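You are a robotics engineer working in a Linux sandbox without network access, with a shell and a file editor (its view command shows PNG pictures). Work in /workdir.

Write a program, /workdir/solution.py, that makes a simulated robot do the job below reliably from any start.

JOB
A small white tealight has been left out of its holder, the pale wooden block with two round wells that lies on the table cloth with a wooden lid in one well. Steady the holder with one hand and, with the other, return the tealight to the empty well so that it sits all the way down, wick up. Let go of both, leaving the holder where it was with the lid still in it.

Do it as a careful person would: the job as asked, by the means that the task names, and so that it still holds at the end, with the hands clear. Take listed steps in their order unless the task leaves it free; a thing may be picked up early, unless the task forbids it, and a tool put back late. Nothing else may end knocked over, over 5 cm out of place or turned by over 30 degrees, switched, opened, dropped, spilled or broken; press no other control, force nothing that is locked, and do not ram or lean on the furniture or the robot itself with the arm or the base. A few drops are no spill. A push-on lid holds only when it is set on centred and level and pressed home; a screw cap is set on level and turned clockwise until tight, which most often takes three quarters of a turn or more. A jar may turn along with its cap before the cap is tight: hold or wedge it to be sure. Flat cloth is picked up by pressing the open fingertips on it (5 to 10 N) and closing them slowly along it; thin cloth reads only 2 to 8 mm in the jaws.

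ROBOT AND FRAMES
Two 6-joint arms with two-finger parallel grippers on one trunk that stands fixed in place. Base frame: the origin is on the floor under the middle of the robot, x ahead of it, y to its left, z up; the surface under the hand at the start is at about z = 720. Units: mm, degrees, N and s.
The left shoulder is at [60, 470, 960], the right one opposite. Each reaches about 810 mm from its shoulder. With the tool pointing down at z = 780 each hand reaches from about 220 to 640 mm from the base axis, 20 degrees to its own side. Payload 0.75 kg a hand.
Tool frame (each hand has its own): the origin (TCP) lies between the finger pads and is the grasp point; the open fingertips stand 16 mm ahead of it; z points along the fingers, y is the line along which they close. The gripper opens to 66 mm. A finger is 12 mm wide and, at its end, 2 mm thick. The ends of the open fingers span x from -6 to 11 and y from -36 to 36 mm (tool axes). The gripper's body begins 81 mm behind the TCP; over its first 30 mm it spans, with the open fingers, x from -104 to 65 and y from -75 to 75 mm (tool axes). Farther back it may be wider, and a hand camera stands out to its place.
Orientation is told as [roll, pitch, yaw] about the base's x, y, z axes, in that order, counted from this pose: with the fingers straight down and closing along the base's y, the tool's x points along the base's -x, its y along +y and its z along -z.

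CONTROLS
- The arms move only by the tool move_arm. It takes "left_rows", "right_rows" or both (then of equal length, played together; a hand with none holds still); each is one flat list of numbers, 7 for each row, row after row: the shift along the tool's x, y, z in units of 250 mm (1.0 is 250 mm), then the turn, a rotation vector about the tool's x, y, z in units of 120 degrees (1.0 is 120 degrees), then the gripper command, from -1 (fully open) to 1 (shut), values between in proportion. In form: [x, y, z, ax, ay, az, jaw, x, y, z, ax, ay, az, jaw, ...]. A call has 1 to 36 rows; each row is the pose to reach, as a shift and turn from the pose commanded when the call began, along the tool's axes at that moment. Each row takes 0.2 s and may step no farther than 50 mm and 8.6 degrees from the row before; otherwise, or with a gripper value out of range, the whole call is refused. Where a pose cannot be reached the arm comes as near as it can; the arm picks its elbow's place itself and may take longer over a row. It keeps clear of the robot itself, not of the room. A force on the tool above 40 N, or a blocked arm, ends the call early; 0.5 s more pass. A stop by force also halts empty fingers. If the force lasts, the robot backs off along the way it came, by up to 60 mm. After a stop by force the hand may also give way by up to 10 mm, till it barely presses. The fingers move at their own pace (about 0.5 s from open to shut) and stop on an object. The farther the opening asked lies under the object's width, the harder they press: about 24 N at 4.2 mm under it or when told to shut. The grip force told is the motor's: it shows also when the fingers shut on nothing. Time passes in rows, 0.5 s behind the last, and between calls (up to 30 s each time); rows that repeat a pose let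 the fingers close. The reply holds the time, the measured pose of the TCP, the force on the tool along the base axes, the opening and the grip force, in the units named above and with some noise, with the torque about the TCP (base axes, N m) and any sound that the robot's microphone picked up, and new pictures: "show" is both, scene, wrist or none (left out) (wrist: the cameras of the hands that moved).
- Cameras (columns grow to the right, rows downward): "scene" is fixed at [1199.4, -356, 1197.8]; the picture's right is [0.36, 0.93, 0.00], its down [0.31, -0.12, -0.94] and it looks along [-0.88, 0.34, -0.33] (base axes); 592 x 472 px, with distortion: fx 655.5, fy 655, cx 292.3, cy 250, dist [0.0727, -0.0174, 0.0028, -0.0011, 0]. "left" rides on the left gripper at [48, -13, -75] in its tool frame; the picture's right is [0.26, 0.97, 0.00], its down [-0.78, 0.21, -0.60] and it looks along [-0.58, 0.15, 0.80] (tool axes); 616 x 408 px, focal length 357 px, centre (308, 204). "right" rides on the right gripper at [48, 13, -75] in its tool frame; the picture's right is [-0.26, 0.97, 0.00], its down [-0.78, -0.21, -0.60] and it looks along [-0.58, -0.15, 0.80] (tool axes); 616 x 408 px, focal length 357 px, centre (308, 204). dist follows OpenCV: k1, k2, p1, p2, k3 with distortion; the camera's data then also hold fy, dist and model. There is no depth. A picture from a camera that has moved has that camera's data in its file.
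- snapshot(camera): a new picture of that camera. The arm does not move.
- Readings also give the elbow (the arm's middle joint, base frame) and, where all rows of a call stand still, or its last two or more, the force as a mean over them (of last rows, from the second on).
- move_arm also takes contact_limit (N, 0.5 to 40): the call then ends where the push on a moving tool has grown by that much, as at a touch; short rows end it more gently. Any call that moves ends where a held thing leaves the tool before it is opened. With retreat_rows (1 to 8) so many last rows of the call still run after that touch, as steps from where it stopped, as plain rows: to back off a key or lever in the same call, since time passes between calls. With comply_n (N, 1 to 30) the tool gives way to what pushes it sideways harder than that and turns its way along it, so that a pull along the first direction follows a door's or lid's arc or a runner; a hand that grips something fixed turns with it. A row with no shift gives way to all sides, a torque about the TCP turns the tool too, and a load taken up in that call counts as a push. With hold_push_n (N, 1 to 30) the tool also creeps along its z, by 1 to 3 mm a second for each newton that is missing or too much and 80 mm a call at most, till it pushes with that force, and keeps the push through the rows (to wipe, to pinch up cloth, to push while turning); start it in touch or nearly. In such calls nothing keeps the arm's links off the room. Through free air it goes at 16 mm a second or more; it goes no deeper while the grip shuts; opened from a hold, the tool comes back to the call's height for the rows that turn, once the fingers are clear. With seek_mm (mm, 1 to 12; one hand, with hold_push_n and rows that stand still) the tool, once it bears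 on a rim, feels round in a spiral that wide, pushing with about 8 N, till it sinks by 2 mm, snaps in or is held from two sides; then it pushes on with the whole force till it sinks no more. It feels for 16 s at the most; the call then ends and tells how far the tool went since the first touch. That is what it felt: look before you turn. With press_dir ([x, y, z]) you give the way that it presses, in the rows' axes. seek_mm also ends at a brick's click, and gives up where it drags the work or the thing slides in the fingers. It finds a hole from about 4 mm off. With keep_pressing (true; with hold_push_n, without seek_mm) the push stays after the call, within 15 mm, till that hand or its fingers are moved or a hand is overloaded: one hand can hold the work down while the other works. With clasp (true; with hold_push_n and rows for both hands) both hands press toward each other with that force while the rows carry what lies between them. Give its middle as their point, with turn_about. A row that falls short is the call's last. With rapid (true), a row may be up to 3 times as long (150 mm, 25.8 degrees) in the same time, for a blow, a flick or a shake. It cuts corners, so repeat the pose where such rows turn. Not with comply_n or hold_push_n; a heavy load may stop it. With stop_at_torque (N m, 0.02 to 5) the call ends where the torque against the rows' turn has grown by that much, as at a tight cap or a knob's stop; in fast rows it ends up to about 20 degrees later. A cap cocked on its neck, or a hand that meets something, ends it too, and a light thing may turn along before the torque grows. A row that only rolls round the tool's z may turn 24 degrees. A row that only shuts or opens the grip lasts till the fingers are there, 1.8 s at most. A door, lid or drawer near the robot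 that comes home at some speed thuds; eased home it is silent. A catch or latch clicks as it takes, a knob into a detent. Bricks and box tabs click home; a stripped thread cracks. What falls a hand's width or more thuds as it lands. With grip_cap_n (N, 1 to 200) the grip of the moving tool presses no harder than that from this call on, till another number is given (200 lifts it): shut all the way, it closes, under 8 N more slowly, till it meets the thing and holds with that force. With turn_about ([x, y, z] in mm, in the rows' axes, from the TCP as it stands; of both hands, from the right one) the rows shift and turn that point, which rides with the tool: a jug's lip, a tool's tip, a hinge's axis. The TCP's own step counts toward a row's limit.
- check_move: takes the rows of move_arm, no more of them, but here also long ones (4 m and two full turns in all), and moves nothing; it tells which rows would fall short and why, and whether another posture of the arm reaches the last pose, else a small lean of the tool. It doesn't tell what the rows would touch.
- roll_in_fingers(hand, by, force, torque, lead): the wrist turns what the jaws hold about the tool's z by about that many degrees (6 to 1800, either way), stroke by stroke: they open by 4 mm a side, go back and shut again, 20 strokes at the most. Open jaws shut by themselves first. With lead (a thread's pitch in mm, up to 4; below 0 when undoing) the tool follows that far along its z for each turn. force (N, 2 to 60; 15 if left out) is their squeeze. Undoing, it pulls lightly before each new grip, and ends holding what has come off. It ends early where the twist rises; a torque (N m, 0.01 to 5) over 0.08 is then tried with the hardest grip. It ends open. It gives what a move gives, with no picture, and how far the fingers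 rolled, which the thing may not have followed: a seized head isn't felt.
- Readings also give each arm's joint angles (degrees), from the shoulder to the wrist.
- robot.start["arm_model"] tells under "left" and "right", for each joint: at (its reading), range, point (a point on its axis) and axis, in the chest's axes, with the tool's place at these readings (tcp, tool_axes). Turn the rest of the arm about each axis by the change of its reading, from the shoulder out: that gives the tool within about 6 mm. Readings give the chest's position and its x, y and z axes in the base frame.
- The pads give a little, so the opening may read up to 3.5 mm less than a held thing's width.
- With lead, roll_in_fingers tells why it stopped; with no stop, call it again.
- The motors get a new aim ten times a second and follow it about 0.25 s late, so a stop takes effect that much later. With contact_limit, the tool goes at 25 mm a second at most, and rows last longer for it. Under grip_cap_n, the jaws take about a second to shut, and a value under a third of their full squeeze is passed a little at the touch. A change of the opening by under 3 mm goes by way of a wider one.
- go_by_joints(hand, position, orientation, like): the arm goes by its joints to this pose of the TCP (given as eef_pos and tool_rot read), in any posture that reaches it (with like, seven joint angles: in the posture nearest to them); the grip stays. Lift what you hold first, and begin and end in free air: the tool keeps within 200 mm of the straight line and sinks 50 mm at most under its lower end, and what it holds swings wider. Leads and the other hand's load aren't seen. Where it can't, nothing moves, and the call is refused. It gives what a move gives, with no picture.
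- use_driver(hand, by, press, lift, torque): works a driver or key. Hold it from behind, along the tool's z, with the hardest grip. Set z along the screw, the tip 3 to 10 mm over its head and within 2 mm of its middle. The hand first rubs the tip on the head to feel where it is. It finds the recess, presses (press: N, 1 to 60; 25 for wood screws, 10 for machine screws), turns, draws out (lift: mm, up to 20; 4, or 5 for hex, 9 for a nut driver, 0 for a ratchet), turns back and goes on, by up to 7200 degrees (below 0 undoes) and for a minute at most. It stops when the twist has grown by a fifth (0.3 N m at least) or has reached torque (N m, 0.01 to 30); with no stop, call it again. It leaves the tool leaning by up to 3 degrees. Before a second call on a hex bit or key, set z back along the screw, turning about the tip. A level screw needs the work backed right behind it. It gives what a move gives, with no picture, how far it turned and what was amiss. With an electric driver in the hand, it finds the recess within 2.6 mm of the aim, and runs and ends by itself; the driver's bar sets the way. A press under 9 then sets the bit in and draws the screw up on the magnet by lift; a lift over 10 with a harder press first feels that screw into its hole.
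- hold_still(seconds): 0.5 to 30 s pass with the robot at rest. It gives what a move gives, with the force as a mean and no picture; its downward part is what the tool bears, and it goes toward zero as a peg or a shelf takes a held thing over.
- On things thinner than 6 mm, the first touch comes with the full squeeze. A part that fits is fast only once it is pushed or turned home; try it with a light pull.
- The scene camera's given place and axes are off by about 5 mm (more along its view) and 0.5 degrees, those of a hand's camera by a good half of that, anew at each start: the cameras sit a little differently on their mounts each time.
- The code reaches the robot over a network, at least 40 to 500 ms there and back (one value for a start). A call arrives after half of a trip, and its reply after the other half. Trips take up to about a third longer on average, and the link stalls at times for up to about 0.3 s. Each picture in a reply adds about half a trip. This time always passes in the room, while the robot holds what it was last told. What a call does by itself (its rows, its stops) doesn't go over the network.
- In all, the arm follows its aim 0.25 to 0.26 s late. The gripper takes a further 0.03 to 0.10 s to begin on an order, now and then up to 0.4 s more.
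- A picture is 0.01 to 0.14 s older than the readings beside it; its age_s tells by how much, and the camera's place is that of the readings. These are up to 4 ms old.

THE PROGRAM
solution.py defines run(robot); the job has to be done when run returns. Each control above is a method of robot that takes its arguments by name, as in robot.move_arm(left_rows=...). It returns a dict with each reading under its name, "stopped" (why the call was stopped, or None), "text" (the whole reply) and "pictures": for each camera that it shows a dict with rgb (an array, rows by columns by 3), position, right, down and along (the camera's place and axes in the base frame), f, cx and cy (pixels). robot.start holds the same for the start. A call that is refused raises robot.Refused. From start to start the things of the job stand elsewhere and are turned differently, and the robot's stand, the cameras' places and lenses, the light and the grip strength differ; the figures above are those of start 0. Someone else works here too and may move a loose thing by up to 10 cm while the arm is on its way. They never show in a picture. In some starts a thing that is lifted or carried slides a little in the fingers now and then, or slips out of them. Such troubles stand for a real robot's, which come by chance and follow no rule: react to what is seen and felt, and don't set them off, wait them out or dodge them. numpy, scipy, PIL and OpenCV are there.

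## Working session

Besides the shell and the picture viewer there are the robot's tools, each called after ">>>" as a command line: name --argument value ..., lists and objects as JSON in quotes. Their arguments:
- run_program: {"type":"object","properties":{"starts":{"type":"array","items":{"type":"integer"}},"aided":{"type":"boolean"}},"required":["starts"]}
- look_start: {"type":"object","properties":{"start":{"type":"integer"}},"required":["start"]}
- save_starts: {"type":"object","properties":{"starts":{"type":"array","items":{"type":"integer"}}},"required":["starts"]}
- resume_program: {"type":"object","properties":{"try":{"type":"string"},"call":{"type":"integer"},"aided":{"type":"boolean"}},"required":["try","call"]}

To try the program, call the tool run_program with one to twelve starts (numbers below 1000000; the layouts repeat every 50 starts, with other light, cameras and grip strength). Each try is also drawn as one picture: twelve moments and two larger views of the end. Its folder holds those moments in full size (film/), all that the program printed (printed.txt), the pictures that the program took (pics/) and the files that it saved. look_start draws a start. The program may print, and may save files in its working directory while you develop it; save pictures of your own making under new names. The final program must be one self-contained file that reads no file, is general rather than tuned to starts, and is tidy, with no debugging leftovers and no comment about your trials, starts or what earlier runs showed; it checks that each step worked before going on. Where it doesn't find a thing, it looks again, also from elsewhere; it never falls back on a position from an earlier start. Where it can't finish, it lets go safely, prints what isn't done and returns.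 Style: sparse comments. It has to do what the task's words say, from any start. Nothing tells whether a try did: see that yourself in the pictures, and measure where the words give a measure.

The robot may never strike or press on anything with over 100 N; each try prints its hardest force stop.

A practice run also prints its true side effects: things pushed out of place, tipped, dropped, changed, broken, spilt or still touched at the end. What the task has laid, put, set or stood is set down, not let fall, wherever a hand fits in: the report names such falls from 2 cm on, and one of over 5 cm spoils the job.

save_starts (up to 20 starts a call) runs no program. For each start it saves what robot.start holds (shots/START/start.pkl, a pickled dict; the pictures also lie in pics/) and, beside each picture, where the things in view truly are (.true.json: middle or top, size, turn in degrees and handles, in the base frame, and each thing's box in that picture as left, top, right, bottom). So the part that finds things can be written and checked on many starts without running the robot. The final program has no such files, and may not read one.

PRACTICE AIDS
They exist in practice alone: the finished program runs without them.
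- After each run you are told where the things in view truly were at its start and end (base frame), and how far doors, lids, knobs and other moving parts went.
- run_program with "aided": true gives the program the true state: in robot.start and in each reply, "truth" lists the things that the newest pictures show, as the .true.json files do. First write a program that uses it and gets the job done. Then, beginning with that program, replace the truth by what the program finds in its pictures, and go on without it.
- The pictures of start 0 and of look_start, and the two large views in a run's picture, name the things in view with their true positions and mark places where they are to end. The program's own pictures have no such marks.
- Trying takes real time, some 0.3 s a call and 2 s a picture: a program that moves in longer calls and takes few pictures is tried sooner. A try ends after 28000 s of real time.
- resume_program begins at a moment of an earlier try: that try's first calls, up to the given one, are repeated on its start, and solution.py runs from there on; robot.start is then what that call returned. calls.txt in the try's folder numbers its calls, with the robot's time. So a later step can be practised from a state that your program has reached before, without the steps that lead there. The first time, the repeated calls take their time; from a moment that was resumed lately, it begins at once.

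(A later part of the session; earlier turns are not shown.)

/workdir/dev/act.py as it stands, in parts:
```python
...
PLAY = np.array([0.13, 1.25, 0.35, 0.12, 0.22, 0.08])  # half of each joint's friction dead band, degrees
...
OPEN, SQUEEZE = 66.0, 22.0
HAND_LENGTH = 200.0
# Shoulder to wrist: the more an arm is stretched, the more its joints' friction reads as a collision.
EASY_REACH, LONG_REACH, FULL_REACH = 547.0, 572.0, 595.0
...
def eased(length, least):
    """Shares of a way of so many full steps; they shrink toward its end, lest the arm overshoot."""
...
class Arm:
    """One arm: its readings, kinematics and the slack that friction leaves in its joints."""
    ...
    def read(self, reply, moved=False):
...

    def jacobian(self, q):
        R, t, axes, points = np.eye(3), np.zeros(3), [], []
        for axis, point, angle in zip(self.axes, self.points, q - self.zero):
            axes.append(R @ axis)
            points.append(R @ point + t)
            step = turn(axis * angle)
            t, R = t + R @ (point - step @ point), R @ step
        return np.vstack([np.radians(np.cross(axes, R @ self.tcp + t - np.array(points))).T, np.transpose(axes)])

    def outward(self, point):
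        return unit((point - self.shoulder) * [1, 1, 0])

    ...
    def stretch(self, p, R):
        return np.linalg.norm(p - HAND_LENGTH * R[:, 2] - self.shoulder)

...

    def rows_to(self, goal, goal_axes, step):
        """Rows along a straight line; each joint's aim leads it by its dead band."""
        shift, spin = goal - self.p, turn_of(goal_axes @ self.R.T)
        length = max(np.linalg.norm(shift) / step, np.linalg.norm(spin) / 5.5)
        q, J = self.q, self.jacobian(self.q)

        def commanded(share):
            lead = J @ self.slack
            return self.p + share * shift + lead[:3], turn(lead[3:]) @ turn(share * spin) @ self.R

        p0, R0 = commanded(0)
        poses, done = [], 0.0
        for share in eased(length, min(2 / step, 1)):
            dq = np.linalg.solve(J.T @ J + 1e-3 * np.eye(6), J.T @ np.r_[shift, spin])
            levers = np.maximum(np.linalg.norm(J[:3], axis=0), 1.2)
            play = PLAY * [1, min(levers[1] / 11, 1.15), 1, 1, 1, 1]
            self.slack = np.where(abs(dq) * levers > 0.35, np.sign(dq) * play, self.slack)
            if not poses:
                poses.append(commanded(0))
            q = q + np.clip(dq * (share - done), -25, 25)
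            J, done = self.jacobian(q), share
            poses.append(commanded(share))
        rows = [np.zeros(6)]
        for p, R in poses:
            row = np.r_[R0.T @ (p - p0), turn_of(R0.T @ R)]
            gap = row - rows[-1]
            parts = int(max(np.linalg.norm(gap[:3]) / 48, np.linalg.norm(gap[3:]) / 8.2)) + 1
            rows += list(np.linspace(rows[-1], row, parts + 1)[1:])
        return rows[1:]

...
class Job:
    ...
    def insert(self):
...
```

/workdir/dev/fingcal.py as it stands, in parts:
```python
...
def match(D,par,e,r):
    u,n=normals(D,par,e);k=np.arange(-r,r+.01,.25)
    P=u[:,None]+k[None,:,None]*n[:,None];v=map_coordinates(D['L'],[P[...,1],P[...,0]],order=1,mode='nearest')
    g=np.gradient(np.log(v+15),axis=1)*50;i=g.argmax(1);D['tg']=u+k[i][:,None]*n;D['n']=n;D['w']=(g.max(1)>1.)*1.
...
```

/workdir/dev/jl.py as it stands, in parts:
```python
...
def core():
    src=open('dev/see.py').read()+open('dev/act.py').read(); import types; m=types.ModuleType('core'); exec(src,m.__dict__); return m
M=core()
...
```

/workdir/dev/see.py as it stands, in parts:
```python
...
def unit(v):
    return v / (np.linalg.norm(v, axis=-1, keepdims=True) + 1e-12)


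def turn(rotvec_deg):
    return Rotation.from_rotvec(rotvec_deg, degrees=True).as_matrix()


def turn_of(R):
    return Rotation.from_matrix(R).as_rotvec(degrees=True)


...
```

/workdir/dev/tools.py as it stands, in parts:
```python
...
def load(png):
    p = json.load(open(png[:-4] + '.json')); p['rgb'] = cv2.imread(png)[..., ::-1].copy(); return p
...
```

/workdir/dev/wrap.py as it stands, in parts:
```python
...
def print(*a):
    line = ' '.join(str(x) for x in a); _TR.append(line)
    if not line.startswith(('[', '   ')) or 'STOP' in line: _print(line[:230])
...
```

```bash
cd /workdir; python3 - <<'E'
import pickle
st,log=pickle.load(open('runs/014_start111/log.pkl','rb'))
for n in (7,8,13,21,22,24,29,32,37,39,47,50):
    fn,kw,r=log[n-1]
    print(n,fn,len(kw.get('left_rows',[]))//7); print(r['text'][:900]); print()
print(st['arm_model']['left'])
print(st['text'][:1500])
E
```

```text
7 move_arm 18
time_s: 19.8
left_eef_pos: [383.0, -20.9, 814.2]
left_tool_rot: [0.2, -30.3, -56.7]
left_contact_force: [-6.8, 10.5, 4.3]
left_ft_torque: [0.4, 0.24, -0.01]
left_gripper_width: 66.0
left_grip_force: 0.1
left_joint angles: [56.7, 39.6, 0.0, 84.0, -0.4, 26.1, 0.2]
left_elbow: [189.9, 271.8, 1153.0]
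right_eef_pos: [418.9, -139.2, 741.6]
right_tool_rot: [-1.8, -51.9, 89.7]
right_contact_force: [0.6, 0.4, 0.1]
right_ft_torque: [-0.26, -0.1, -0.11]
right_gripper_width: 44.4
right_grip_force: 19.1
right_joint angles: [26.3, 44.9, 0.0, 107.6, 94.2, 43.7, -145.6]
right_elbow: [288.0, -358.0, 1130.8]
left joints allow a turn about the tool's z of: [170.0, -170.0]
chest position: [-0.2, -0.1, 960.0]
chest axes: [[1.0, 0.0, 0.0], [0.0, 1.0, 0.0], [0.0, 0.0, 1.0]]

8 move_arm 8
time_s: 22.3
left_eef_pos: [408.7, -48.0, 793.3]
left_tool_rot: [0.0, -30.7, -56.1]
left_contact_force: [-10.5, 15.7, 3.2]
left_ft_torque: [-0.19, -0.18, -0.02]
left_gripper_width: 66.0
left_grip_force: 0.1
left_joint angles: [56.1, 48.1, 0.0, 72.1, 0.0, 29.1, 0.0]
left_elbow: [207.0, 252.2, 1115.9]
right_eef_pos: [418.9, -139.2, 741.7]
right_tool_rot: [-1.8, -51.9, 89.7]
right_contact_force: [0.5, 0.2, 0.0]
right_ft_torque: [-0.22, -0.07, -0.04]
right_gripper_width: 44.4
right_grip_force: 18.9
right_joint angles: [26.3, 44.9, 0.0, 107.6, 94.2, 43.8, -145.6]
right_elbow: [288.0, -358.0, 1130.8]
left joints allow a turn about the tool's z of: [170.0, -170.0]
chest position: [-0.2, -0.1, 960.0]
chest axes: [[1.0, 0.0, 0.0], [0.0, 1.0, 0.0], [0.0, 0.0, 1.0]]

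13 move_arm 15
time_s: 36.8
left_eef_pos: [405.7, -48.4, 791.1]
left_tool_rot: [-0.1, -30.5, -56.2]
left_contact_force: [-11.0, 16.1, 3.0]
left_ft_torque: [-0.29, -0.32, -0.03]
left_gripper_width: 66.0
left_grip_force: 0.0
left_joint angles: [56.3, 48.2, 0.0, 72.3, 0.1, 29.0, -0.1]
left_elbow: [206.0, 251.1, 1116.1]
right_eef_pos: [418.8, -139.2, 741.8]
right_tool_rot: [-1.8, -52.0, 89.7]
right_contact_force: [-0.1, -0.5, 0.4]
right_ft_torque: [-0.12, -0.01, -0.03]
right_gripper_width: 44.4
right_grip_force: 19.7
right_joint angles: [26.2, 44.9, 0.0, 107.6, 94.3, 43.8, -145.6]
right_elbow: [288.0, -358.0, 1130.8]
left joints allow a turn about the tool's z of: [170.0, -170.0]
chest position: [-0.2, -0.1, 960.0]
chest axes: [[1.0, 0.0, 0.0], [0.0, 1.0, 0.0], [0.0, 0.0, 1.0]]

21 move_arm 10
time_s: 57.6
left_eef_pos: [348.5, 185.1, 794.3]
left_tool_rot: [1.6, -33.0, -63.3]
left_contact_force: [8.8, -6.5, -9.8]
left_ft_torque: [-0.34, 0.21, -0.16]
left_gripper_width: 36.7
left_grip_force: 19.5
left_joint angles: [39.1, 19.3, 0.0, 131.4, -80.5, -11.5, 59.7]
left_elbow: [181.1, 371.9, 1224.1]
right_eef_pos: [418.8, -139.1, 741.9]
right_tool_rot: [-1.7, -52.1, 89.7]
right_contact_force: [-0.3, -0.4, -0.5]
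right_ft_torque: [-0.06, -0.01, 0.0]
right_gripper_width: 44.4
right_grip_force: 19.7
right_joint angles: [26.2, 44.9, 0.0, 107.6, 94.3, 43.9, -145.6]
right_elbow: [288.0, -358.0, 1130.8]
left joints allow a turn about the tool's z of: [240.0, -120.0]
chest position: [-0.2, -0.1, 960.0]
chest axes: [[1.0, 0.0, 0.0], [0.0, 1.0, 0.0], [0.0, 0.0, 1.0]]

22 move_arm 23
time_s: 62.1
left_eef_pos: [406.6, -45.1, 791.3]
left_tool_rot: [-2.3, -31.7, -55.6]
left_contact_force: [-7.8, 17.4, 3.3]
left_ft_torque: [-0.89, 0.55, 0.48]
left_gripper_width: 36.5
left_grip_force: 19.5
left_joint angles: [55.2, 47.4, 0.0, 74.4, -174.3, -26.7, 174.5]
left_elbow: [209.0, 255.1, 1119.0]
left hand out of reach, approached as far as the arm can: row 18 (row 18: joint 4, 6 at its end (1 is at the shoulder); short by 15.0 mm and 2.0 degrees)
right_eef_pos: [418.9, -139.1, 741.9]
right_tool_rot: [-1.7, -52.1, 89.7]
right_contact_force: [0.3, 0.1, 0.0]
right_ft_torque: [-0.05, 0.03, 0.04]
right_gripper_width: 44.4
right_grip_force: 19.5
right_joint angles: [26.2, 44.9, 0.0, 107.6, 94.3, 43.9, -145.6]
right_elbow: [288.0, -358.0, 1130.8]
left joints allow a turn about the tool's z of: [350.0, 0.0]
chest position: [-0.2, -0.1, 960.0]
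chest axes: [[1.0, 0.0, 0.0], [0.0, 1.0, 0.0

24 move_arm 9
time_s: 65.3
left_eef_pos: [369.5, -32.5, 794.1]
left_tool_rot: [-2.0, -32.0, -57.8]
left_contact_force: [11.7, -13.3, -6.9]
left_ft_torque: [0.0, 0.64, 0.31]
left_gripper_width: 36.5
left_grip_force: 19.7
left_joint angles: [57.6, 41.9, 0.0, 85.1, -174.1, -21.2, 174.3]
left_elbow: [191.1, 263.1, 1144.1]
left hand out of reach, approached as far as the arm can: row 4 (row 4: joint 4, 6 at its end (1 is at the shoulder); short by 14.0 mm and 1.0 degrees)
right_eef_pos: [418.9, -139.1, 741.9]
right_tool_rot: [-1.7, -52.1, 89.7]
right_contact_force: [0.2, 0.9, 0.4]
right_ft_torque: [-0.03, 0.0, 0.02]
right_gripper_width: 44.4
right_grip_force: 19.2
right_joint angles: [26.2, 44.9, 0.0, 107.6, 94.3, 43.9, -145.6]
right_elbow: [288.0, -358.0, 1130.8]
left joints allow a turn about the tool's z of: [350.0, 0.0]
chest position: [-0.2, -0.1, 960.0]
chest axes: [[1.0, 0.0, 0.0], [0.0, 1.0, 0.0], 

29 move_arm 9
time_s: 75.1
left_eef_pos: [391.2, -39.2, 802.8]
left_tool_rot: [-2.3, -31.4, -56.5]
left_contact_force: [-7.8, 16.2, 3.3]
left_ft_torque: [-0.75, 0.34, 0.4]
left_gripper_width: 65.8
left_grip_force: 0.1
left_joint angles: [56.1, 43.9, 0.0, 78.8, -174.3, -26.2, 174.5]
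left_elbow: [199.9, 262.0, 1135.2]
left hand out of reach, approached as far as the arm can: row 4 (row 4: joint 4, 6 at its end (1 is at the shoulder); short by 10.0 mm and 3.0 degrees)
right_eef_pos: [418.9, -139.1, 741.9]
right_tool_rot: [-1.8, -52.1, 89.7]
right_contact_force: [0.0, 1.2, -0.1]
right_ft_torque: [-0.04, 0.03, -0.03]
right_gripper_width: 44.4
right_grip_force: 19.2
right_joint angles: [26.2, 44.9, 0.0, 107.6, 94.3, 43.9, -145.6]
right_elbow: [288.0, -358.0, 1130.8]
left joints allow a turn about the tool's z of: [350.0, 0.0]
chest position: [-0.2, -0.1, 960.0]
chest axes: [[1.0, 0.0, 0.0], [0.0, 1.0, 0.0],

32 move_arm 8
time_s: 82.3
left_eef_pos: [332.6, 2.2, 789.2]
left_tool_rot: [-1.2, -34.7, -59.2]
left_contact_force: [-2.5, 12.2, 4.3]
left_ft_torque: [0.07, 0.61, 0.39]
left_gripper_width: 58.3
left_grip_force: 0.1
left_joint angles: [59.4, 35.1, 0.0, 101.4, -172.7, -8.9, 172.9]
left_elbow: [173.1, 280.1, 1171.0]
left hand out of reach, approached as far as the arm can: row 2 (row 2: joint 4, 6 at its end (1 is at the shoulder); short by 11.0 mm and 3.0 degrees)
right_eef_pos: [418.9, -139.1, 742.0]
right_tool_rot: [-1.8, -52.1, 89.7]
right_contact_force: [-0.3, -0.3, 0.8]
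right_ft_torque: [-0.03, 0.0, -0.02]
right_gripper_width: 44.4
right_grip_force: 19.5
right_joint angles: [26.2, 44.9, 0.0, 107.6, 94.3, 43.9, -145.7]
right_elbow: [288.0, -358.0, 1130.8]
left joints allow a turn about the tool's z of: [350.0, 0.0]
chest position: [-0.2, -0.1, 960.0]
chest axes: [[1.0, 0.0, 0.0], [0.0, 1.0, 0.0], [

37 move_arm 11
time_s: 92.8
left_eef_pos: [356.5, -27.2, 797.5]
left_tool_rot: [-1.6, -35.2, -58.6]
left_contact_force: [-6.2, 14.6, 2.1]
left_ft_torque: [-0.58, 0.25, 0.45]
left_gripper_width: 36.7
left_grip_force: 19.9
left_joint angles: [58.6, 39.1, 0.0, 91.3, -173.7, -14.5, 173.9]
left_elbow: [183.1, 269.1, 1155.1]
left hand out of reach, approached as far as the arm can: row 2 (row 2: joint 4, 6 at its end (1 is at the shoulder); short by 7.0 mm and 3.0 degrees)
right_eef_pos: [418.9, -139.1, 742.0]
right_tool_rot: [-1.8, -52.1, 89.7]
right_contact_force: [0.4, 0.7, -0.2]
right_ft_torque: [0.01, 0.02, -0.03]
right_gripper_width: 44.4
right_grip_force: 19.3
right_joint angles: [26.2, 44.9, 0.0, 107.6, 94.3, 43.9, -145.7]
right_elbow: [288.0, -358.0, 1130.8]
left joints allow a turn about the tool's z of: [350.0, 0.0]
chest position: [-0.2, -0.1, 960.0]
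chest axes: [[1.0, 0.0, 0.0], [0.0, 1.0, 0.0],

39 move_arm 18
time_s: 100.4
left_eef_pos: [406.8, -51.2, 794.8]
left_tool_rot: [-2.2, -34.5, -55.9]
left_contact_force: [-9.1, 16.4, 3.0]
left_ft_torque: [-0.8, 0.4, 0.47]
left_gripper_width: 36.7
left_grip_force: 19.6
left_joint angles: [55.6, 47.1, 0.0, 75.5, -174.2, -23.2, 174.4]
left_elbow: [207.0, 254.9, 1121.1]
left hand out of reach, approached as far as the arm can: row 7 (row 7: joint 4, 6 at its end (1 is at the shoulder); short by 3.0 mm and 1.0 degrees)
right_eef_pos: [418.9, -139.1, 742.0]
right_tool_rot: [-1.8, -52.1, 89.7]
right_contact_force: [0.8, -0.5, -0.1]
right_ft_torque: [-0.05, 0.01, 0.02]
right_gripper_width: 44.4
right_grip_force: 19.3
right_joint angles: [26.2, 44.9, 0.0, 107.6, 94.4, 43.9, -145.7]
right_elbow: [288.0, -358.0, 1130.8]
left joints allow a turn about the tool's z of: [350.0, 0.0]
chest position: [-0.2, -0.1, 960.0]
chest axes: [[1.0, 0.0, 0.0], [0.0, 1.0, 0.0],

47 move_arm 6
time_s: 115.5
left_eef_pos: [430.8, -65.3, 798.6]
left_tool_rot: [-2.5, -34.4, -54.9]
left_contact_force: [15.4, -19.6, -6.9]
left_ft_torque: [0.17, 0.54, 0.07]
left_gripper_width: 36.7
left_grip_force: 19.7
left_joint angles: [54.5, 51.5, 0.0, 65.7, -174.3, -28.6, 174.5]
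left_elbow: [218.1, 249.1, 1099.9]
left hand out of reach, approached as far as the arm can: row 3 (row 3: joint 4, 6 at its end (1 is at the shoulder); short by 3.0 mm and 3.0 degrees)
right_eef_pos: [418.9, -139.1, 742.0]
right_tool_rot: [-1.8, -52.1, 89.7]
right_contact_force: [0.1, 0.3, -0.1]
right_ft_torque: [-0.04, 0.01, 0.02]
right_gripper_width: 44.4
right_grip_force: 18.8
right_joint angles: [26.2, 44.9, 0.0, 107.6, 94.4, 43.9, -145.7]
right_elbow: [288.0, -358.0, 1130.8]
left joints allow a turn about the tool's z of: [350.0, 0.0]
chest position: [-0.2, -0.1, 960.0]
chest axes: [[1.0, 0.0, 0.0], [0.0, 1.0, 0.0

50 move_arm 11
time_s: 120.2
left_eef_pos: [433.2, -65.6, 791.5]
left_tool_rot: [-2.5, -34.1, -54.8]
left_contact_force: [-9.8, 15.9, 4.7]
left_ft_torque: [-0.05, 0.54, 0.16]
left_gripper_width: 36.7
left_grip_force: 18.9
left_joint angles: [54.3, 52.7, 0.0, 64.8, -174.3, -28.6, 174.6]
left_elbow: [220.0, 246.9, 1095.0]
left hand out of reach, approached as far as the arm can: row 4 (row 4: joint 4, 6 at its end (1 is at the shoulder); short by 4.0 mm and 1.0 degrees)
right_eef_pos: [418.9, -139.1, 742.0]
right_tool_rot: [-1.8, -52.1, 89.7]
right_contact_force: [0.8, 0.4, 0.1]
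right_ft_torque: [-0.04, 0.03, -0.01]
right_gripper_width: 44.4
right_grip_force: 19.2
right_joint angles: [26.2, 44.9, 0.0, 107.6, 94.4, 43.9, -145.7]
right_elbow: [288.0, -358.0, 1130.8]
left joints allow a turn about the tool's z of: [350.0, 0.0]
chest position: [-0.2, -0.1, 960.0]
chest axes: [[1.0, 0.0, 0.0], [0.0, 1.0, 0.0]

{'at': [43.77, 20.42, 0.0, 77.94, 0.03, 82.4, 43.67], 'range': [[-175.0, 175.0], [-104.0, 70.0], [0.0, 0.0], [2.0, 178.0], [-175.0, 175.0], [-105.0, 126.0], [-175.0, 175.0]], 'point': [[60.0, 470.0, -48.0], [60.0, 470.0, 0.0], [60.0, 470.0, 0.0], [175.9, 359.0, 260.4], [318.8, 222.1, 231.3], [390.2, 153.7, 216.8], [389.2, 154.6, 112.1]], 'axis': [[0.0, 0.0, -1.0], [0.6917, 0.7222, 0.0], [0.0, 0.0, 0.0], [0.6917, 0.7222, 0.0], [-0.7145, 0.6844, 0.1453], [0.6917, 0.7222, -0.0005], [0.0098, -0.0087, 0.9999]], 'slides': [False, False, False, False, False, False, False], 'tcp': [388.3, 155.4, 17.1], 'tool_axes': [[-1.0, 0.0008, 0.009], [0.0009, 1.0, 0.0087], [-0.009, 0.0087, -0.9999]]}
time_s: 0.0
left_eef_pos: [388.2, 155.4, 977.1]
left_tool_rot: [0.5, 0.5, 0.0]
left_contact_force: [-0.9, -0.2, 0.1]
left_ft_torque: [-0.01, -0.05, 0.0]
left_gripper_width: 66.0
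left_grip_force: 0.1
left_joint angles: [43.8, 20.4, 0.0, 77.9, 0.0, 82.4, 43.7]
left_elbow: [175.9, 358.8, 1220.0]
right_eef_pos: [443.7, -236.3, 964.8]
right_tool_rot: [-0.5, 0.5, 0.1]
right_contact_force: [-0.4, 0.5, 0.5]
right_ft_torque: [-0.04, 0.01, 0.02]
right_gripper_width: 66.0
right_grip_force: 0.1
right_joint angles: [31.4, 19.8, 0.0, 81.3, -0.1, 79.7, 31.3]
right_elbow: [194.9, -387.9, 1221.8]
chest position: [-0.2, -0.1, 960.0]
chest axes: [[1.0, 0.0, 0.0], [0.0, 1.0, 0.0], [0.0, 0.0, 1.0]]
```

View /workdir/runs/014_start111/film.png

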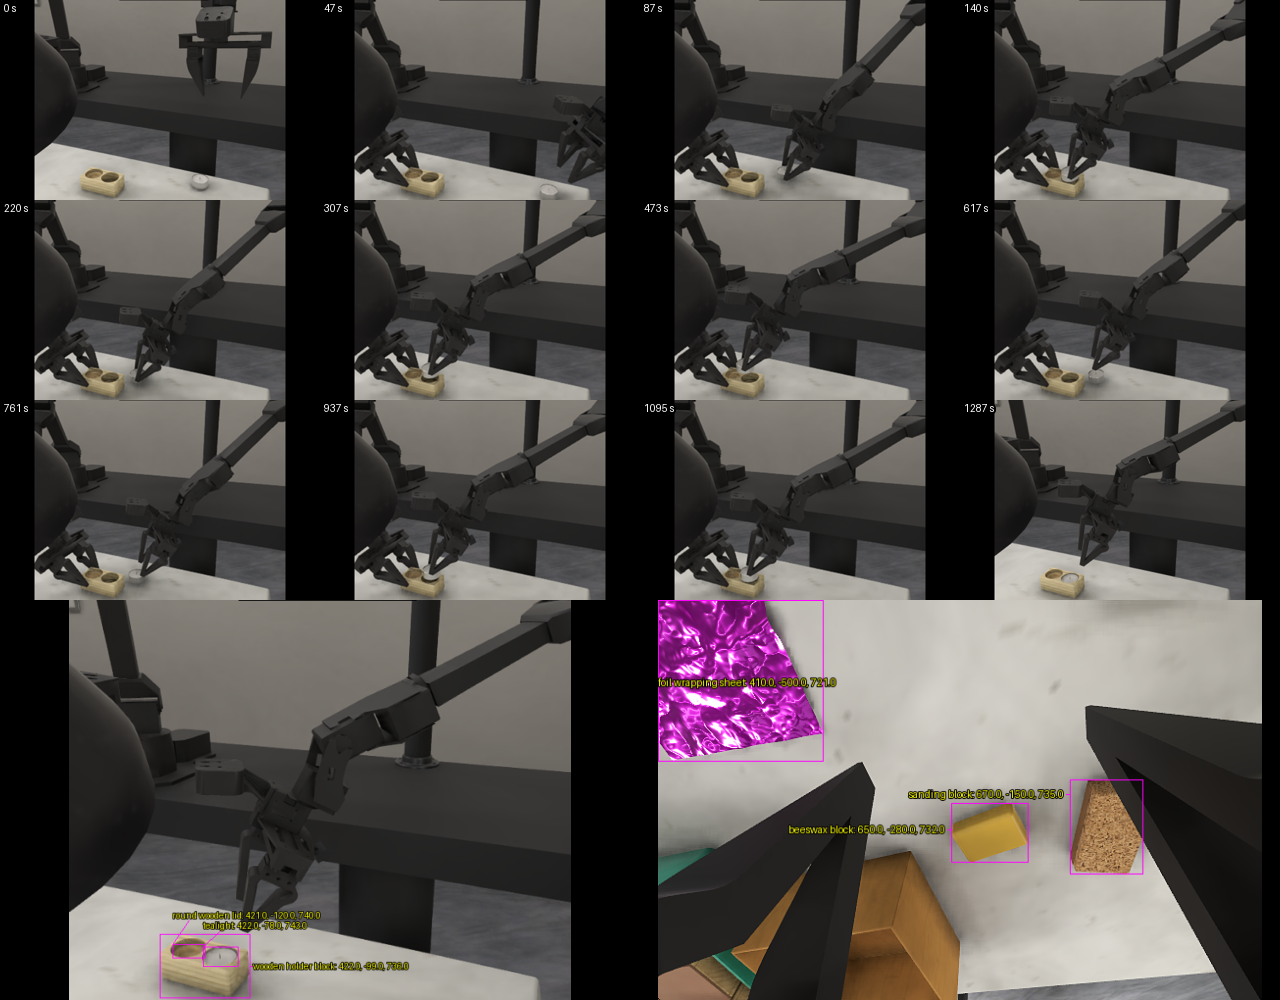

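```bash
cd /workdir; python3 - <<'E'
import sys; sys.path.insert(0,'dev')
from jl import *
import glob,re
np.set_printoptions(precision=1,suppress=True,linewidth=200)
def fk(A,q):
    R,t=np.eye(3),np.zeros(3)
    for axis,point,angle in zip(A.axes,A.points,q-A.zero):
        step=M.turn(axis*angle); t,R=t+R@(point-step@point),R@step
    return R@A.tcp+t,R@A.tool
for run in sorted(glob.glob('runs/01[234]_*')):
    st,log=pickle.load(open(run+'/log.pkl','rb'))
    out=[]
    for name in ('left','right'):
        A=M.Arm(name,st); Q=[];E=[]
        for fn,kw,r in log:
            if name+'_eef_pos' in r:
                A.read(r); Q.append(A.q); p,R=fk(A,A.q); E.append([np.linalg.norm(p-A.p),np.linalg.norm(M.turn_of(R@A.R.T))])
        Q=np.array(Q);E=np.array(E)
        out.append(f'{name} q4 {Q[:,3].min():.0f}..{Q[:,3].max():.0f} q5 {Q[:,4].min():.0f} q6 {Q[:,5].min():.0f}..{Q[:,5].max():.0f} err {E.max(0)}')
    n=sum('out of reach' in r['text'] for _,_,r in log)
    print(run[5:],len(log),' | '.join(out),n)
E
sed -n '/STOP/,+6p' runs/014_start111/trace.txt | cut -c1-200; grep -B8 STOP runs/014_start111/trace.txt | cut -c1-200; cat runs/014_start111/printed.txt | tail -20
```

```text
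012_start10 33 left q4 -1..1 q5 13 q6 -1..52 err [1.2 0.2] | right q4 -0..90 q5 46 q6 -143..50 err [1.1 0.1] 0
012_start11 33 left q4 -10..2 q5 -5 q6 -2..53 err [1.1 0.2] | right q4 -0..94 q5 44 q6 -145..41 err [1.1 0.1] 0
012_start12 38 left q4 -2..43 q5 9 q6 -52..44 err [0.9 0.2] | right q4 -1..96 q5 44 q6 -141..52 err [1.  0.2] 0
012_start13 35 left q4 -1..1 q5 23 q6 -10..51 err [1.  0.1] | right q4 -1..82 q5 44 q6 -132..52 err [0.8 0.2] 0
012_start14 41 left q4 -1..1 q5 16 q6 -1..45 err [1.  0.2] | right q4 -1..95 q5 47 q6 -146..43 err [1.2 0.1] 0
012_start16 41 left q4 -2..3 q5 9 q6 -4..53 err [1.  0.1] | right q4 -1..93 q5 45 q6 -137..51 err [1.  0.2] 0
012_start3 34 left q4 -2..10 q5 -1 q6 -11..43 err [1.1 0.2] | right q4 -0..80 q5 48 q6 -129..35 err [0.9 0.1] 0
012_start4 33 left q4 -12..13 q5 1 q6 -15..51 err [1.1 0.2] | right q4 -0..94 q5 41 q6 -140..52 err [0.8 0.2] 0
012_start5 49 left q4 -12..3 q5 -4 q6 -8..18 err [1.2 0.2] | right q4 -1..95 q5 39 q6 -135..61 err [0.9 0.1] 0
012_start6 123 left q4 -30..56 q5 -5 q6 -75..52 err [1.2 0.2] | right q4 -0..95 q5 41 q6 -140..32 err [1.  0.2] 0
012_start7 50 left q4 -24..25 q5 10 q6 -36..52 err [0.9 0.2] | right q4 -1..92 q5 48 q6 -142..52 err [0.8 0.1] 0
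012_start8 33 left q4 -2..2 q5 7 q6 -1..54 err [1.  0.2] | right q4 -1..92 q5 44 q6 -145..40 err [0.8 0.1] 0
013_start50 24 left q4 -3..3 q5 -1 q6 -1..44 err [1.  0.1] | right q4 82..96 q5 44 q6 -132..-131 err [0.7 0.1] 0
013_start51 24 left q4 -3..7 q5 4 q6 -5..45 err [1.1 0.2] | right q4 82..91 q5 49 q6 -144..-140 err [0.8 0.2] 0
013_start52 24 left q4 -2..1 q5 21 q6 -1..52 err [0.9 0.1] | right q4 84..97 q5 45 q6 -136..-134 err [1.  0.1] 0
013_start53 24 left q4 -3..3 q5 0 q6 -3..45 err [0.8 0.2] | right q4 74..79 q5 47 q6 -128..-126 err [1.  0.1] 0
013_start54 24 left q4 -3..13 q5 2 q6 -13..32 err [1.  0.1] | right q4 82..92 q5 41 q6 -140..-133 err [1.1 0.1] 0
013_start55 24 left q4 -10..4 q5 -3 q6 -8..42 err [1.  0.2] | right q4 88..96 q5 39 q6 -133..-131 err [1.  0.1] 0
013_start56 24 left q4 -2..1 q5 20 q6 -1..52 err [1.1 0.2] | right q4 83..93 q5 41 q6 -138..-134 err [1.1 0.1] 0
013_start57 24 left q4 -2..3 q5 6 q6 -3..46 err [1.1 0.1] | right q4 81..91 q5 48 q6 -143..-140 err [1.1 0.1] 0
013_start58 24 left q4 -2..1 q5 4 q6 -0..54 err [0.9 0.1] | right q4 80..92 q5 45 q6 -145..-141 err [0.8 0.2] 0
013_start59 26 left q4 -2..1 q5 15 q6 -4..53 err [1.  0.1] | right q4 86..98 q5 45 q6 -138..-133 err [0.8 0.1] 0
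013_start60 24 left q4 -2..1 q5 15 q6 -1..53 err [1.  0.2] | right q4 78..89 q5 46 q6 -142..-137 err [1.  0.2] 0
013_start61 24 left q4 -10..1 q5 -8 q6 -1..46 err [0.8 0.2] | right q4 79..94 q5 44 q6 -145..-138 err [0.5 0.1] 0
014_start100 54 left q4 -7..2 q5 -8 q6 -3..53 err [1.2 0.2] | right q4 -0..95 q5 44 q6 -133..51 err [0.9 0.2] 0
014_start101 43 left q4 -1..5 q5 5 q6 -4..53 err [1.1 0.2] | right q4 -1..90 q5 50 q6 -143..33 err [0.7 0.1] 0
014_start102 41 left q4 -1..1 q5 23 q6 -2..51 err [1.1 0.2] | right q4 -0..97 q5 46 q6 -137..38 err [0.9 0.2] 0
014_start103 53 left q4 -3..46 q5 1 q6 -64..43 err [1.  0.2] | right q4 -0..79 q5 47 q6 -129..42 err [0.9 0.1] 0
014_start104 43 left q4 -3..4 q5 2 q6 -6..35 err [1.  0.1] | right q4 -1..93 q5 40 q6 -139..52 err [0.9 0.1] 0
014_start105 55 left q4 -13..4 q5 -4 q6 -8..40 err [1.2 0.2] | right q4 -0..94 q5 39 q6 -132..53 err [1.1 0.2] 0
014_start106 47 left q4 -2..1 q5 20 q6 -1..44 err [1.2 0.2] | right q4 -0..94 q5 41 q6 -139..37 err [0.8 0.1] 0
014_start107 41 left q4 -2..6 q5 6 q6 -6..52 err [1.3 0.2] | right q4 -0..92 q5 48 q6 -143..51 err [1.2 0.1] 0
014_start108 56 left q4 -2..36 q5 6 q6 -50..46 err [1.  0.2] | right q4 -1..91 q5 45 q6 -145..34 err [0.7 0.2] 0
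014_start109 59 left q4 -1..2 q5 12 q6 -4..42 err [1.1 0.1] | right q4 -0..97 q5 45 q6 -136..42 err [1.  0.2] 0
014_start110 38 left q4 -1..44 q5 11 q6 -58..54 err [1.1 0.2] | right q4 -1..91 q5 46 q6 -143..42 err [0.7 0.2] 0
014_start111 682 left q4 -174..4 q5 -45 q6 -4..175 err [1.3 0.2] | right q4 -0..95 q5 44 q6 -146..32 err [1.1 0.2] 489
   STOP 636 stopped in row 4 (left hand): the held thing left the tool; the commanded pose is now the measured one
      truth 636 [('woo', [422.0, -99.0, 737.0], 1), ('tea', [423.0, -77.0, 755.0], 54)]
Looking again: the left hand was stopped: stopped in row 4 (left hand): the held thing left the tool; the commanded pose is now the measured one
      truth 637 [('woo', [422.0, -99.0, 737.0], 1), ('tea', [423.0, -77.0, 755.0], 48)]
[637] set_jaws left 56 -> 55.9
      truth 638 [('woo', [422.0, -99.0, 737.0], 1), ('tea', [423.0, -77.0, 755.0], 49)]
[638] go left [433.8 -67.  820. ] miss [-1.3  1.7 -8.2] [ 0.7  0.3 -0.2] q5 -28
      truth 634 [('woo', [422.0, -99.0, 737.0], 1), ('tea', [426.0, -70.0, 766.0], 1)]
[634] go left [427.4 -72.  790.5] miss [4.5 6.9 4.7] [ 0.7 -0.5 -4.1] q5 -27
[634] see_in_hand [ 5.4  0.9 17.6] ax [-32.4  -0.9] 0.00/0.00 sup 0.90 w 36.5
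[634] bring_over_well ((-1, 0, 2),) FOOT [-4.4  7.5  6.3] tilt 0.7 H [ 431.4 -100.1  756.5] ax [0.7 2. ] 0.85/0.34
      truth 635 [('woo', [422.0, -99.0, 737.0], 1), ('tea', [426.0, -69.0, 763.0], 2)]
[635] go left [427.3 -72.1 791.2] miss [4.3 7.8 1. ] [ 0.8 -0.3 -4.1] q5 -27
[635] see_in_hand [ 5.4  0.6 18. ] ax [-32.3  -0.9] 0.00/0.00 sup 0.91 w 36.5
[635] bring_over_well ((-1, 0, 2),) FOOT [-5.1  7.6  2.9] tilt 0.8 H [ 431.3 -100.   756.7] ax [0.6 2.1] 0.85/0.36
   STOP 636 stopped in row 4 (left hand): the held thing left the tool; the commanded pose is now the measured one
Looking again: the tealight is no longer where it was
Looking again: the well cannot be made out past the tealight
Looking again: the tealight does not go into the well
Looking again: the tealight has shifted too far in the fingers
Looking again: the tealight does not go into the well
Looking again: the tealight does not go into the well
Looking again: the tealight does not go into the well
Looking again: the tealight does not go into the well
Looking again: the tealight does not go into the well
Looking again: the tealight does not go into the well
Looking again: the tealight does not go into the well
   STOP 636 stopped in row 4 (left hand): the held thing left the tool; the commanded pose is now the measured one
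Looking again: the left hand was stopped: stopped in row 4 (left hand): the held thing left the tool; the commanded pose is now the measured one
Not done: the tealight is not seated (the left hand was stopped: stopped in row 4 (left hand): the held thing left the tool; the commanded pose is now the measured one).
```

```bash
cd /workdir; cp dev/act.py dev/act_014.py; python3 - <<'E'
s=open('dev/act.py').read()
a=s.index("    def jacobian(self, q):"); b=s.index("    def outward(self, point):")
s=s[:a]+'''    def kinematics(self, q):
        """The tool's place and axes at these joint angles, and their Jacobian."""
        R, t, axes, points = np.eye(3), np.zeros(3), [], []
        for axis, point, angle in zip(self.axes, self.points, q - self.zero):
            axes.append(R @ axis)
            points.append(R @ point + t)
            step = turn(axis * angle)
            t, R = t + R @ (point - step @ point), R @ step
        p = R @ self.tcp + t
        return p, R @ self.tool, np.vstack([np.radians(np.cross(axes, p - np.array(points))).T, np.transpose(axes)])

    def jacobian(self, q):
        return self.kinematics(q)[2]

    def posture(self, goal, goal_axes):
        """Joint angles for a pose; of the wrist's two ways to it, one that keeps the forearm off its stops."""
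        q, damping = self.q, np.diag([1e-6, 1e-6, 1e-2, 1e-3, 1e-6, 1e-6])
        for _ in range(40):
            p, R, J = self.kinematics(q)
            miss = np.r_[goal - p, turn_of(goal_axes @ R.T)]
            dq = np.linalg.solve(J.T @ J + damping, J.T @ miss + damping @ (self.q - q))
            q = q + dq / max(abs(dq).max() / 15, 1)
            if abs(dq).max() < 0.01:
                break
        if abs(q[3]) > MOST_ROLL:
            q = q + [0, 0, 0, 180, -2 * q[4], 180]
        return (q + 180) % 360 - 180

'''+s[b:]
a=s.index("    def rows_to(self"); b=s.index("        rows = [np.zeros(6)]")
s=s[:a]+'''    def path_to(self, goal, goal_axes, step):
        """Steps on a straight line, the wrist's joints turning evenly: place, axes, Jacobian and joint rates."""
        q, (p0, R0, J) = self.q, self.kinematics(self.q)
        shift, spin = goal - self.p, goal_axes @ self.R.T
        twist = (self.posture(p0 + shift, spin @ R0) - q)[3:]
        length = max(np.linalg.norm(shift) / step, np.linalg.norm(turn_of(spin)) / 5.5, abs(twist).max() / 15)
        done = 0.0
        for share in eased(length, min(2 / step, 1)):
            before, q = q, np.r_[q[:3], self.q[3:] + share * twist]
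            for _ in range(4):
                p, R, J = self.kinematics(q)
                q[:3] += np.clip(np.linalg.lstsq(J[:3, :3], p0 + share * shift - p, rcond=1e-3)[0], -15, 15)
            yield self.p + share * shift, R @ R0.T @ self.R, J, (q - before) / (share - done)
            done = share

    def rows_to(self, goal, goal_axes, step):
        """Rows for that path; each joint's aim leads it by its dead band."""
        def commanded(p, R, J):
            lead = J @ self.slack
            return p + lead[:3], turn(lead[3:]) @ R

        here = self.p, self.R, self.jacobian(self.q)
        (p0, R0), poses = commanded(*here), []
        for p, R, J, rates in self.path_to(goal, goal_axes, step):
            levers = np.maximum(np.linalg.norm(J[:3], axis=0), 1.2)
            play = PLAY * [1, min(levers[1] / 11, 1.15), 1, 1, 1, 1]
            self.slack = np.where(abs(rates) * levers > 0.35, np.sign(rates) * play, self.slack)
            if not poses:
                poses.append(commanded(*here))
            poses.append(commanded(p, R, J))
'''+s[b:]
s=s.replace("HAND_LENGTH = 200.0\n","HAND_LENGTH, MOST_ROLL = 200.0, 120.0\n")
open('dev/act.py','w').write(s)
E
cat > dev/t6.py <<'E'
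import sys; sys.path.insert(0,'dev')
from jl import *
import types,copy,time
np.set_printoptions(precision=1,suppress=True,linewidth=200)
O=types.ModuleType('o'); exec(open('dev/see.py').read()+open('dev/act_014.py').read(),O.__dict__)
for run,name,a,b,step in [('014_start111','left',21,13,15),('014_start111','left',13,20,25),('014_start111','left',47,13,25),('014_start111','right',0,2,25),('014_start100','left',0,8,25),('014_start100','left',20,22,2),('014_start100','left',21,22,2),('014_start100','right',6,0,35)]:
    st,log=pickle.load(open('runs/'+run+'/log.pkl','rb')); L=[st]+[r for _,_,r in log]
    A=M.Arm(name,st); A.read(L[a]); B=M.Arm(name,st); B.read(L[b]); A0=O.Arm(name,st); A0.read(L[a])
    p0,R0,_=A.kinematics(A.q); t=time.time()
    q=A.posture(p0+B.p-A.p,B.R@A.R.T@R0)
    print(run,name,'from',A.q,'to',q,'want',B.q)
    P=list(A.path_to(B.p,B.R,step)); dev=[np.linalg.norm(M.turn_of(R@(M.turn(np.linalg.norm(p-A.p)/np.linalg.norm(B.p-A.p)*M.turn_of(B.R@A.R.T))@A.R).T)) for p,R,_,_ in P]
    r=A.rows_to(B.p,B.R,step); r0=A0.rows_to(B.p,B.R,step)
    print('   dev',np.array(dev),'\n   rows',len(r),len(r0),'last diff',r[-1]-r0[-1],'slack',A.slack-A0.slack,f'{time.time()-t:.2f}s')
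E
python3 dev/t6.py
```

```text
014_start111 left from [ 39.1  19.3 131.4 -80.5 -11.5  59.7] to [56.2 48.  73.   0.6 27.9 -0.6] want [56.3 48.2 72.3  0.1 29.  -0.1]
   dev [2.  3.8 5.4 6.7 7.8 8.6 9.1 9.4 9.3 8.9 8.2 7.1 5.8 4.1 2.2 1.1 0.7 0.6 0.7] 
   rows 20 20 last diff [ 0.4  2.4 -0.1  0.2 -0.7 -0.3] slack [-0.3  0.   0.   0.2  0.4 -0.2] 0.06s
014_start111 left from [56.3 48.2 72.3  0.1 29.  -0.1] to [ 38.8  29.  129.8 -51.6 -15.   30.1] want [ 39.1  29.1 130.5 -44.9 -15.6  23.8]
   dev [2.7 4.8 6.3 7.2 7.5 7.2 6.1 4.4 2.4 1.3 1.  1.  1.1 1.1] 
   rows 15 15 last diff [-0.4  0.2 -0.2  0.7  0.8  0.1] slack [ 0.  -0.   0.  -0.2 -0.4  0.2] 0.05s
014_start111 left from [  54.5   51.5   65.7 -174.3  -28.6  174.5] to [56.3 48.3 72.2  0.1 29.2 -0.1] want [56.3 48.2 72.3  0.1 29.  -0.1]
   dev [ 5.9 10.3 13.4 15.3 16.4 16.7 16.4 15.3 13.   9.3  5.1  2.7  1.3  0.7  0.1  0.1] 
   rows 17 6 last diff [16.5  3.3 16.9 -0.   1.9 -0.3] slack [-0.3  2.6 -0.7  0.2  0.4 -0.2] 0.04s
014_start111 right from [31.4 19.8 81.3 -0.1 79.7 31.3] to [  13.7   34.3  112.6   78.8   54.  -138.9] want [  13.7   34.2  113.    79.5   53.8 -139.5]
   dev [ 5.   9.5 13.5 16.9 19.7 22.  23.6 24.6 24.9 24.7 23.8 22.4 20.4 17.8 14.8 11.3  7.5  4.   2.2  1.3  0.8  0.5  0.4] 
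   rows 24 24 last diff [ 4.2  0.1  3.2 -0.2  1.   0.1] slack [ 0.3  0.   0.7  0.2 -0.4  0. ] 0.07s
014_start100 left from [52.7 20.9 69.8  0.  90.  52.6] to [54.  41.  84.2  0.4 24.5 -0.1] want [53.9 41.  84.4  0.3 24.1 -0.1]
   dev [1.2 2.1 2.9 3.4 3.7 3.8 3.6 3.2 2.5 1.5 0.9 0.5 0.3 0.2 0.1] 
   rows 16 16 last diff [ 2.2 -1.5  0.3 -0.   0.2  0.3] slack [0.3 0.  0.  0.  0.  0. ] 0.04s
014_start100 left from [53.4 44.2 79.5 -0.1 24.3  6. ] to [53.9 40.7 84.7  0.1 23.1 -0.4] want [53.9 40.7 84.8  0.2 23.  -0.5]
   dev [0.  0.  0.  0.  0.1 0.1 0.1 0.1 0.1 0.1] 
   rows 11 11 last diff [ 0.   0.   0.  -0.   0.1  0. ] slack [ 0.  0.  0. -0.  0.  0.] 0.03s
014_start100 left from [53.4 42.  79.1  0.1 27.1  5.9] to [53.9 40.7 84.8  0.4 23.1 -0.8] want [53.9 40.7 84.8  0.2 23.  -0.5]
   dev [0.  0.  0.  0.  0.  0.  0.  0.1 0.1 0.1 0.1 0.1] 
   rows 13 13 last diff [ 0.   0.   0.  -0.   0.1  0. ] slack [0. 0. 0. 0. 0. 0.] 0.03s
014_start100 right from [  30.6   47.6   98.8   95.3   44.2 -131.7] to [50.7 10.3 79.9  0.2 90.2 50.5] want [50.8 10.6 79.6  0.1 90.6 50.6]
   dev [ 6.2 12.  17.2 21.9 25.9 29.1 31.5 32.9 33.4 32.9 31.4 28.9 25.5 21.1 15.9  9.9  5.1  2.6  1.3  0.7  0.3  0.2] 
   rows 26 23 last diff [-8.4  1.6 -8.7 -0.3 -1.9 -0.2] slack [ 0.  -1.7  0.  -0.2  0.   0. ] 0.07s
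```

```bash
cd /workdir; python3 - <<'E'
s=open('dev/act.py').read()
a=s.index("        q, damping = self.q"); b=s.index("        if abs(q[3]) > MOST_ROLL")
s=s[:a]+'''        q, hold = self.q, np.diag([0, 0, 0, 2e-4, 0, 0])
        for _ in range(40):
            p, R, J = self.kinematics(q)
            miss = np.r_[goal - p, turn_of(goal_axes @ R.T)]
            dq = np.linalg.solve(J.T @ J + hold + 1e-3 * np.eye(6), J.T @ miss + hold @ (self.q - q))
            q = q + dq / max(abs(dq).max() / 15, 1)
            if abs(dq).max() < 0.01:
                break
'''+s[b:]
s=s.replace('''        shift, spin = goal - self.p, goal_axes @ self.R.T
''','''        excess = max(self.stretch(goal, goal_axes) - FULL_REACH, 0)
        shift = goal - self.p - excess * unit(goal - HAND_LENGTH * goal_axes[:, 2] - self.shoulder)
        spin = goal_axes @ self.R.T
''')
open('dev/act.py','w').write(s)
E
python3 dev/t6.py; python3 - <<'E'
import re,glob,numpy as np
m=[]
for f in glob.glob('/workdir/runs/01[234]_*/trace.txt'):
    if '111' in f: continue
    for l in open(f):
        g=re.match(r'\[(\d+)\] go (\w+) \[.*?\] miss \[(.*?)\]',l)
        if g: m.append((np.linalg.norm(np.array(g[3].split(),float)),f[14:26],l.strip()[:120]))
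m.sort(reverse=True); print(len(m)); [print(x) for x in m[:12]]
E
```

```text
014_start111 left from [ 39.1  19.3 131.4 -80.5 -11.5  59.7] to [56.3 48.2 72.2  0.1 29.  -0.1] want [56.3 48.2 72.3  0.1 29.  -0.1]
   dev [2.  3.9 5.5 6.9 8.  8.8 9.4 9.6 9.5 9.1 8.4 7.4 6.  4.3 2.3 1.2 0.6 0.3 0.1] 
   rows 20 20 last diff [ 0.4  2.4 -0.1  0.   0.  -0.3] slack [-0.3  0.   0.   0.2  0.4 -0.2] 0.06s
014_start111 left from [56.3 48.2 72.3  0.1 29.  -0.1] to [ 39.1  29.1 130.4 -45.9 -15.6  24.7] want [ 39.1  29.1 130.5 -44.9 -15.6  23.8]
   dev [2.5 4.4 5.8 6.8 7.1 6.8 5.9 4.4 2.4 1.3 0.6 0.3 0.1 0.2] 
   rows 15 15 last diff [-0.4  0.3 -0.2  0.1  0.   0.1] slack [ 0.  -0.   0.  -0.2 -0.4  0.2] 0.05s
014_start111 left from [  54.5   51.5   65.7 -174.3  -28.6  174.5] to [56.3 48.3 72.2  0.1 29.1 -0.1] want [56.3 48.2 72.3  0.1 29.  -0.1]
   dev [ 5.9 10.3 13.4 15.3 16.4 16.7 16.4 15.3 13.   9.3  5.1  2.7  1.4  0.7  0.1  0. ] 
   rows 17 6 last diff [16.5  3.3 16.9 -0.   1.9 -0.3] slack [-0.3  2.6 -0.7  0.2  0.4 -0.2] 0.08s
014_start111 right from [31.4 19.8 81.3 -0.1 79.7 31.3] to [  13.7   34.2  113.    79.4   53.8 -139.4] want [  13.7   34.2  113.    79.5   53.8 -139.5]
   dev [ 5.   9.6 13.5 16.9 19.8 22.  23.6 24.6 24.9 24.6 23.8 22.3 20.3 17.7 14.6 11.1  7.2  3.7  1.9  1.   0.5  0.1  0. ] 
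   rows 24 24 last diff [ 4.2  0.1  3.2 -0.   0.7  0.3] slack [ 0.3  0.   0.7  0.2 -0.4  0. ] 0.10s
014_start100 left from [52.7 20.9 69.8  0.  90.  52.6] to [54.  40.9 84.4  0.4 24.2 -0.1] want [53.9 41.  84.4  0.3 24.1 -0.1]
   dev [1.2 2.1 2.9 3.4 3.7 3.7 3.6 3.1 2.4 1.5 0.8 0.4 0.2 0.1 0. ] 
   rows 16 16 last diff [ 2.2 -1.5  0.3  0.1  0.   0.2] slack [0.3 0.  0.  0.  0.  0. ] 0.05s
014_start100 left from [53.4 44.2 79.5 -0.1 24.3  6. ] to [53.9 40.7 84.8  0.1 23.  -0.4] want [53.9 40.7 84.8  0.2 23.  -0.5]
   dev [0. 0. 0. 0. 0. 0. 0. 0. 0. 0.] 
   rows 11 11 last diff [ 0.  0.  0. -0.  0.  0.] slack [ 0.  0.  0. -0.  0.  0.] 0.03s
014_start100 left from [53.4 42.  79.1  0.1 27.1  5.9] to [53.9 40.7 84.8  0.4 23.  -0.8] want [53.9 40.7 84.8  0.2 23.  -0.5]
   dev [0. 0. 0. 0. 0. 0. 0. 0. 0. 0. 0. 0.] 
   rows 13 13 last diff [ 0.  0.  0. -0.  0. -0.] slack [0. 0. 0. 0. 0. 0.] 0.06s
014_start100 right from [  30.6   47.6   98.8   95.3   44.2 -131.7] to [50.8 10.5 79.7  0.2 90.5 50.5] want [50.8 10.6 79.6  0.1 90.6 50.6]
   dev [ 6.2 12.  17.3 21.9 25.9 29.2 31.5 33.  33.5 33.  31.5 29.  25.5 21.2 16.   9.9  5.2  2.6  1.3  0.7  0.3  0. ] 
   rows 26 23 last diff [-8.4  1.6 -8.7 -0.2 -1.7 -0.3] slack [ 0.  -1.7  0.  -0.2  0.   0. ] 0.06s
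1072
(np.float64(28.70644526931191), '014_start100', '[31] go left [423.4 -22.1 817.4] miss [ -4.1  11.9 -25.8] [3.2 2.1 0.6] q5 30')
(np.float64(12.339367893048655), '014_start100', '[30] go left [422.5 -16.2 776.6] miss [ 0.9 -5.9 10.8] [-1.2 -0.9 -0.5] q5 22')
(np.float64(10.452750834110608), '012_start6/t', '[96] go left [535.  -53.9 795.3] miss [ -1.1   1.4 -10.3] [0.7 0.6 0. ] q5 33')
(np.float64(10.257192598367254), '014_start100', '[29] go left [422.6 -16.  780.6] miss [ 2.5 -5.   8.6] [-1. -1. -0.] q5 23')
(np.float64(9.193475947648963), '014_start101', '[27] go left [424.  -61.8 780.9] miss [-0.8  4.8 -7.8] [0.9 0.7 0.1] q5 32')
(np.float64(9.061456836513653), '012_start11/', '[18] go left [423.4 -66.7 787.3] miss [-1.9  3.1 -8.3] [ 0.7  0.2 -0.2] q5 34')
(np.float64(8.247423840206103), '014_start100', '[41] go left [417.4 -16.  780.8] miss [-4.   5.1 -5.1] [ 0.8  0.9 -0.1] q5 24')
(np.float64(7.887331614684398), '012_start7/t', '[7] go left [384.4 -14.9 832.4] miss [-1.9  2.6 -7.2] [0.7 0.2 0.2] q5 26')
(np.float64(7.71167945391923), '013_start61/', '[7] go left [380.6 -23.3 820.6] miss [-1.5  3.1 -6.9] [1.1 0.4 0.1] q5 26')
(np.float64(7.664202502543888), '012_start6/t', '[93] go left [534.8 -54.1 748.3] miss [ 1.7 -1.6  7.3] [-0.2 -0.3 -0.2] q5 31')
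(np.float64(7.62954782408499), '014_start105', '[30] go left [432.2  34.1 802.1] miss [-2.1  1.4 -7.2] [ 0.7  0.8 -0.1] q5 21')
(np.float64(7.455199527846321), '014_start102', '[28] go left [419.6 -16.7 779.4] miss [-3.   4.3 -5.3] [0.8 0.7 0.1] q5 25')
```

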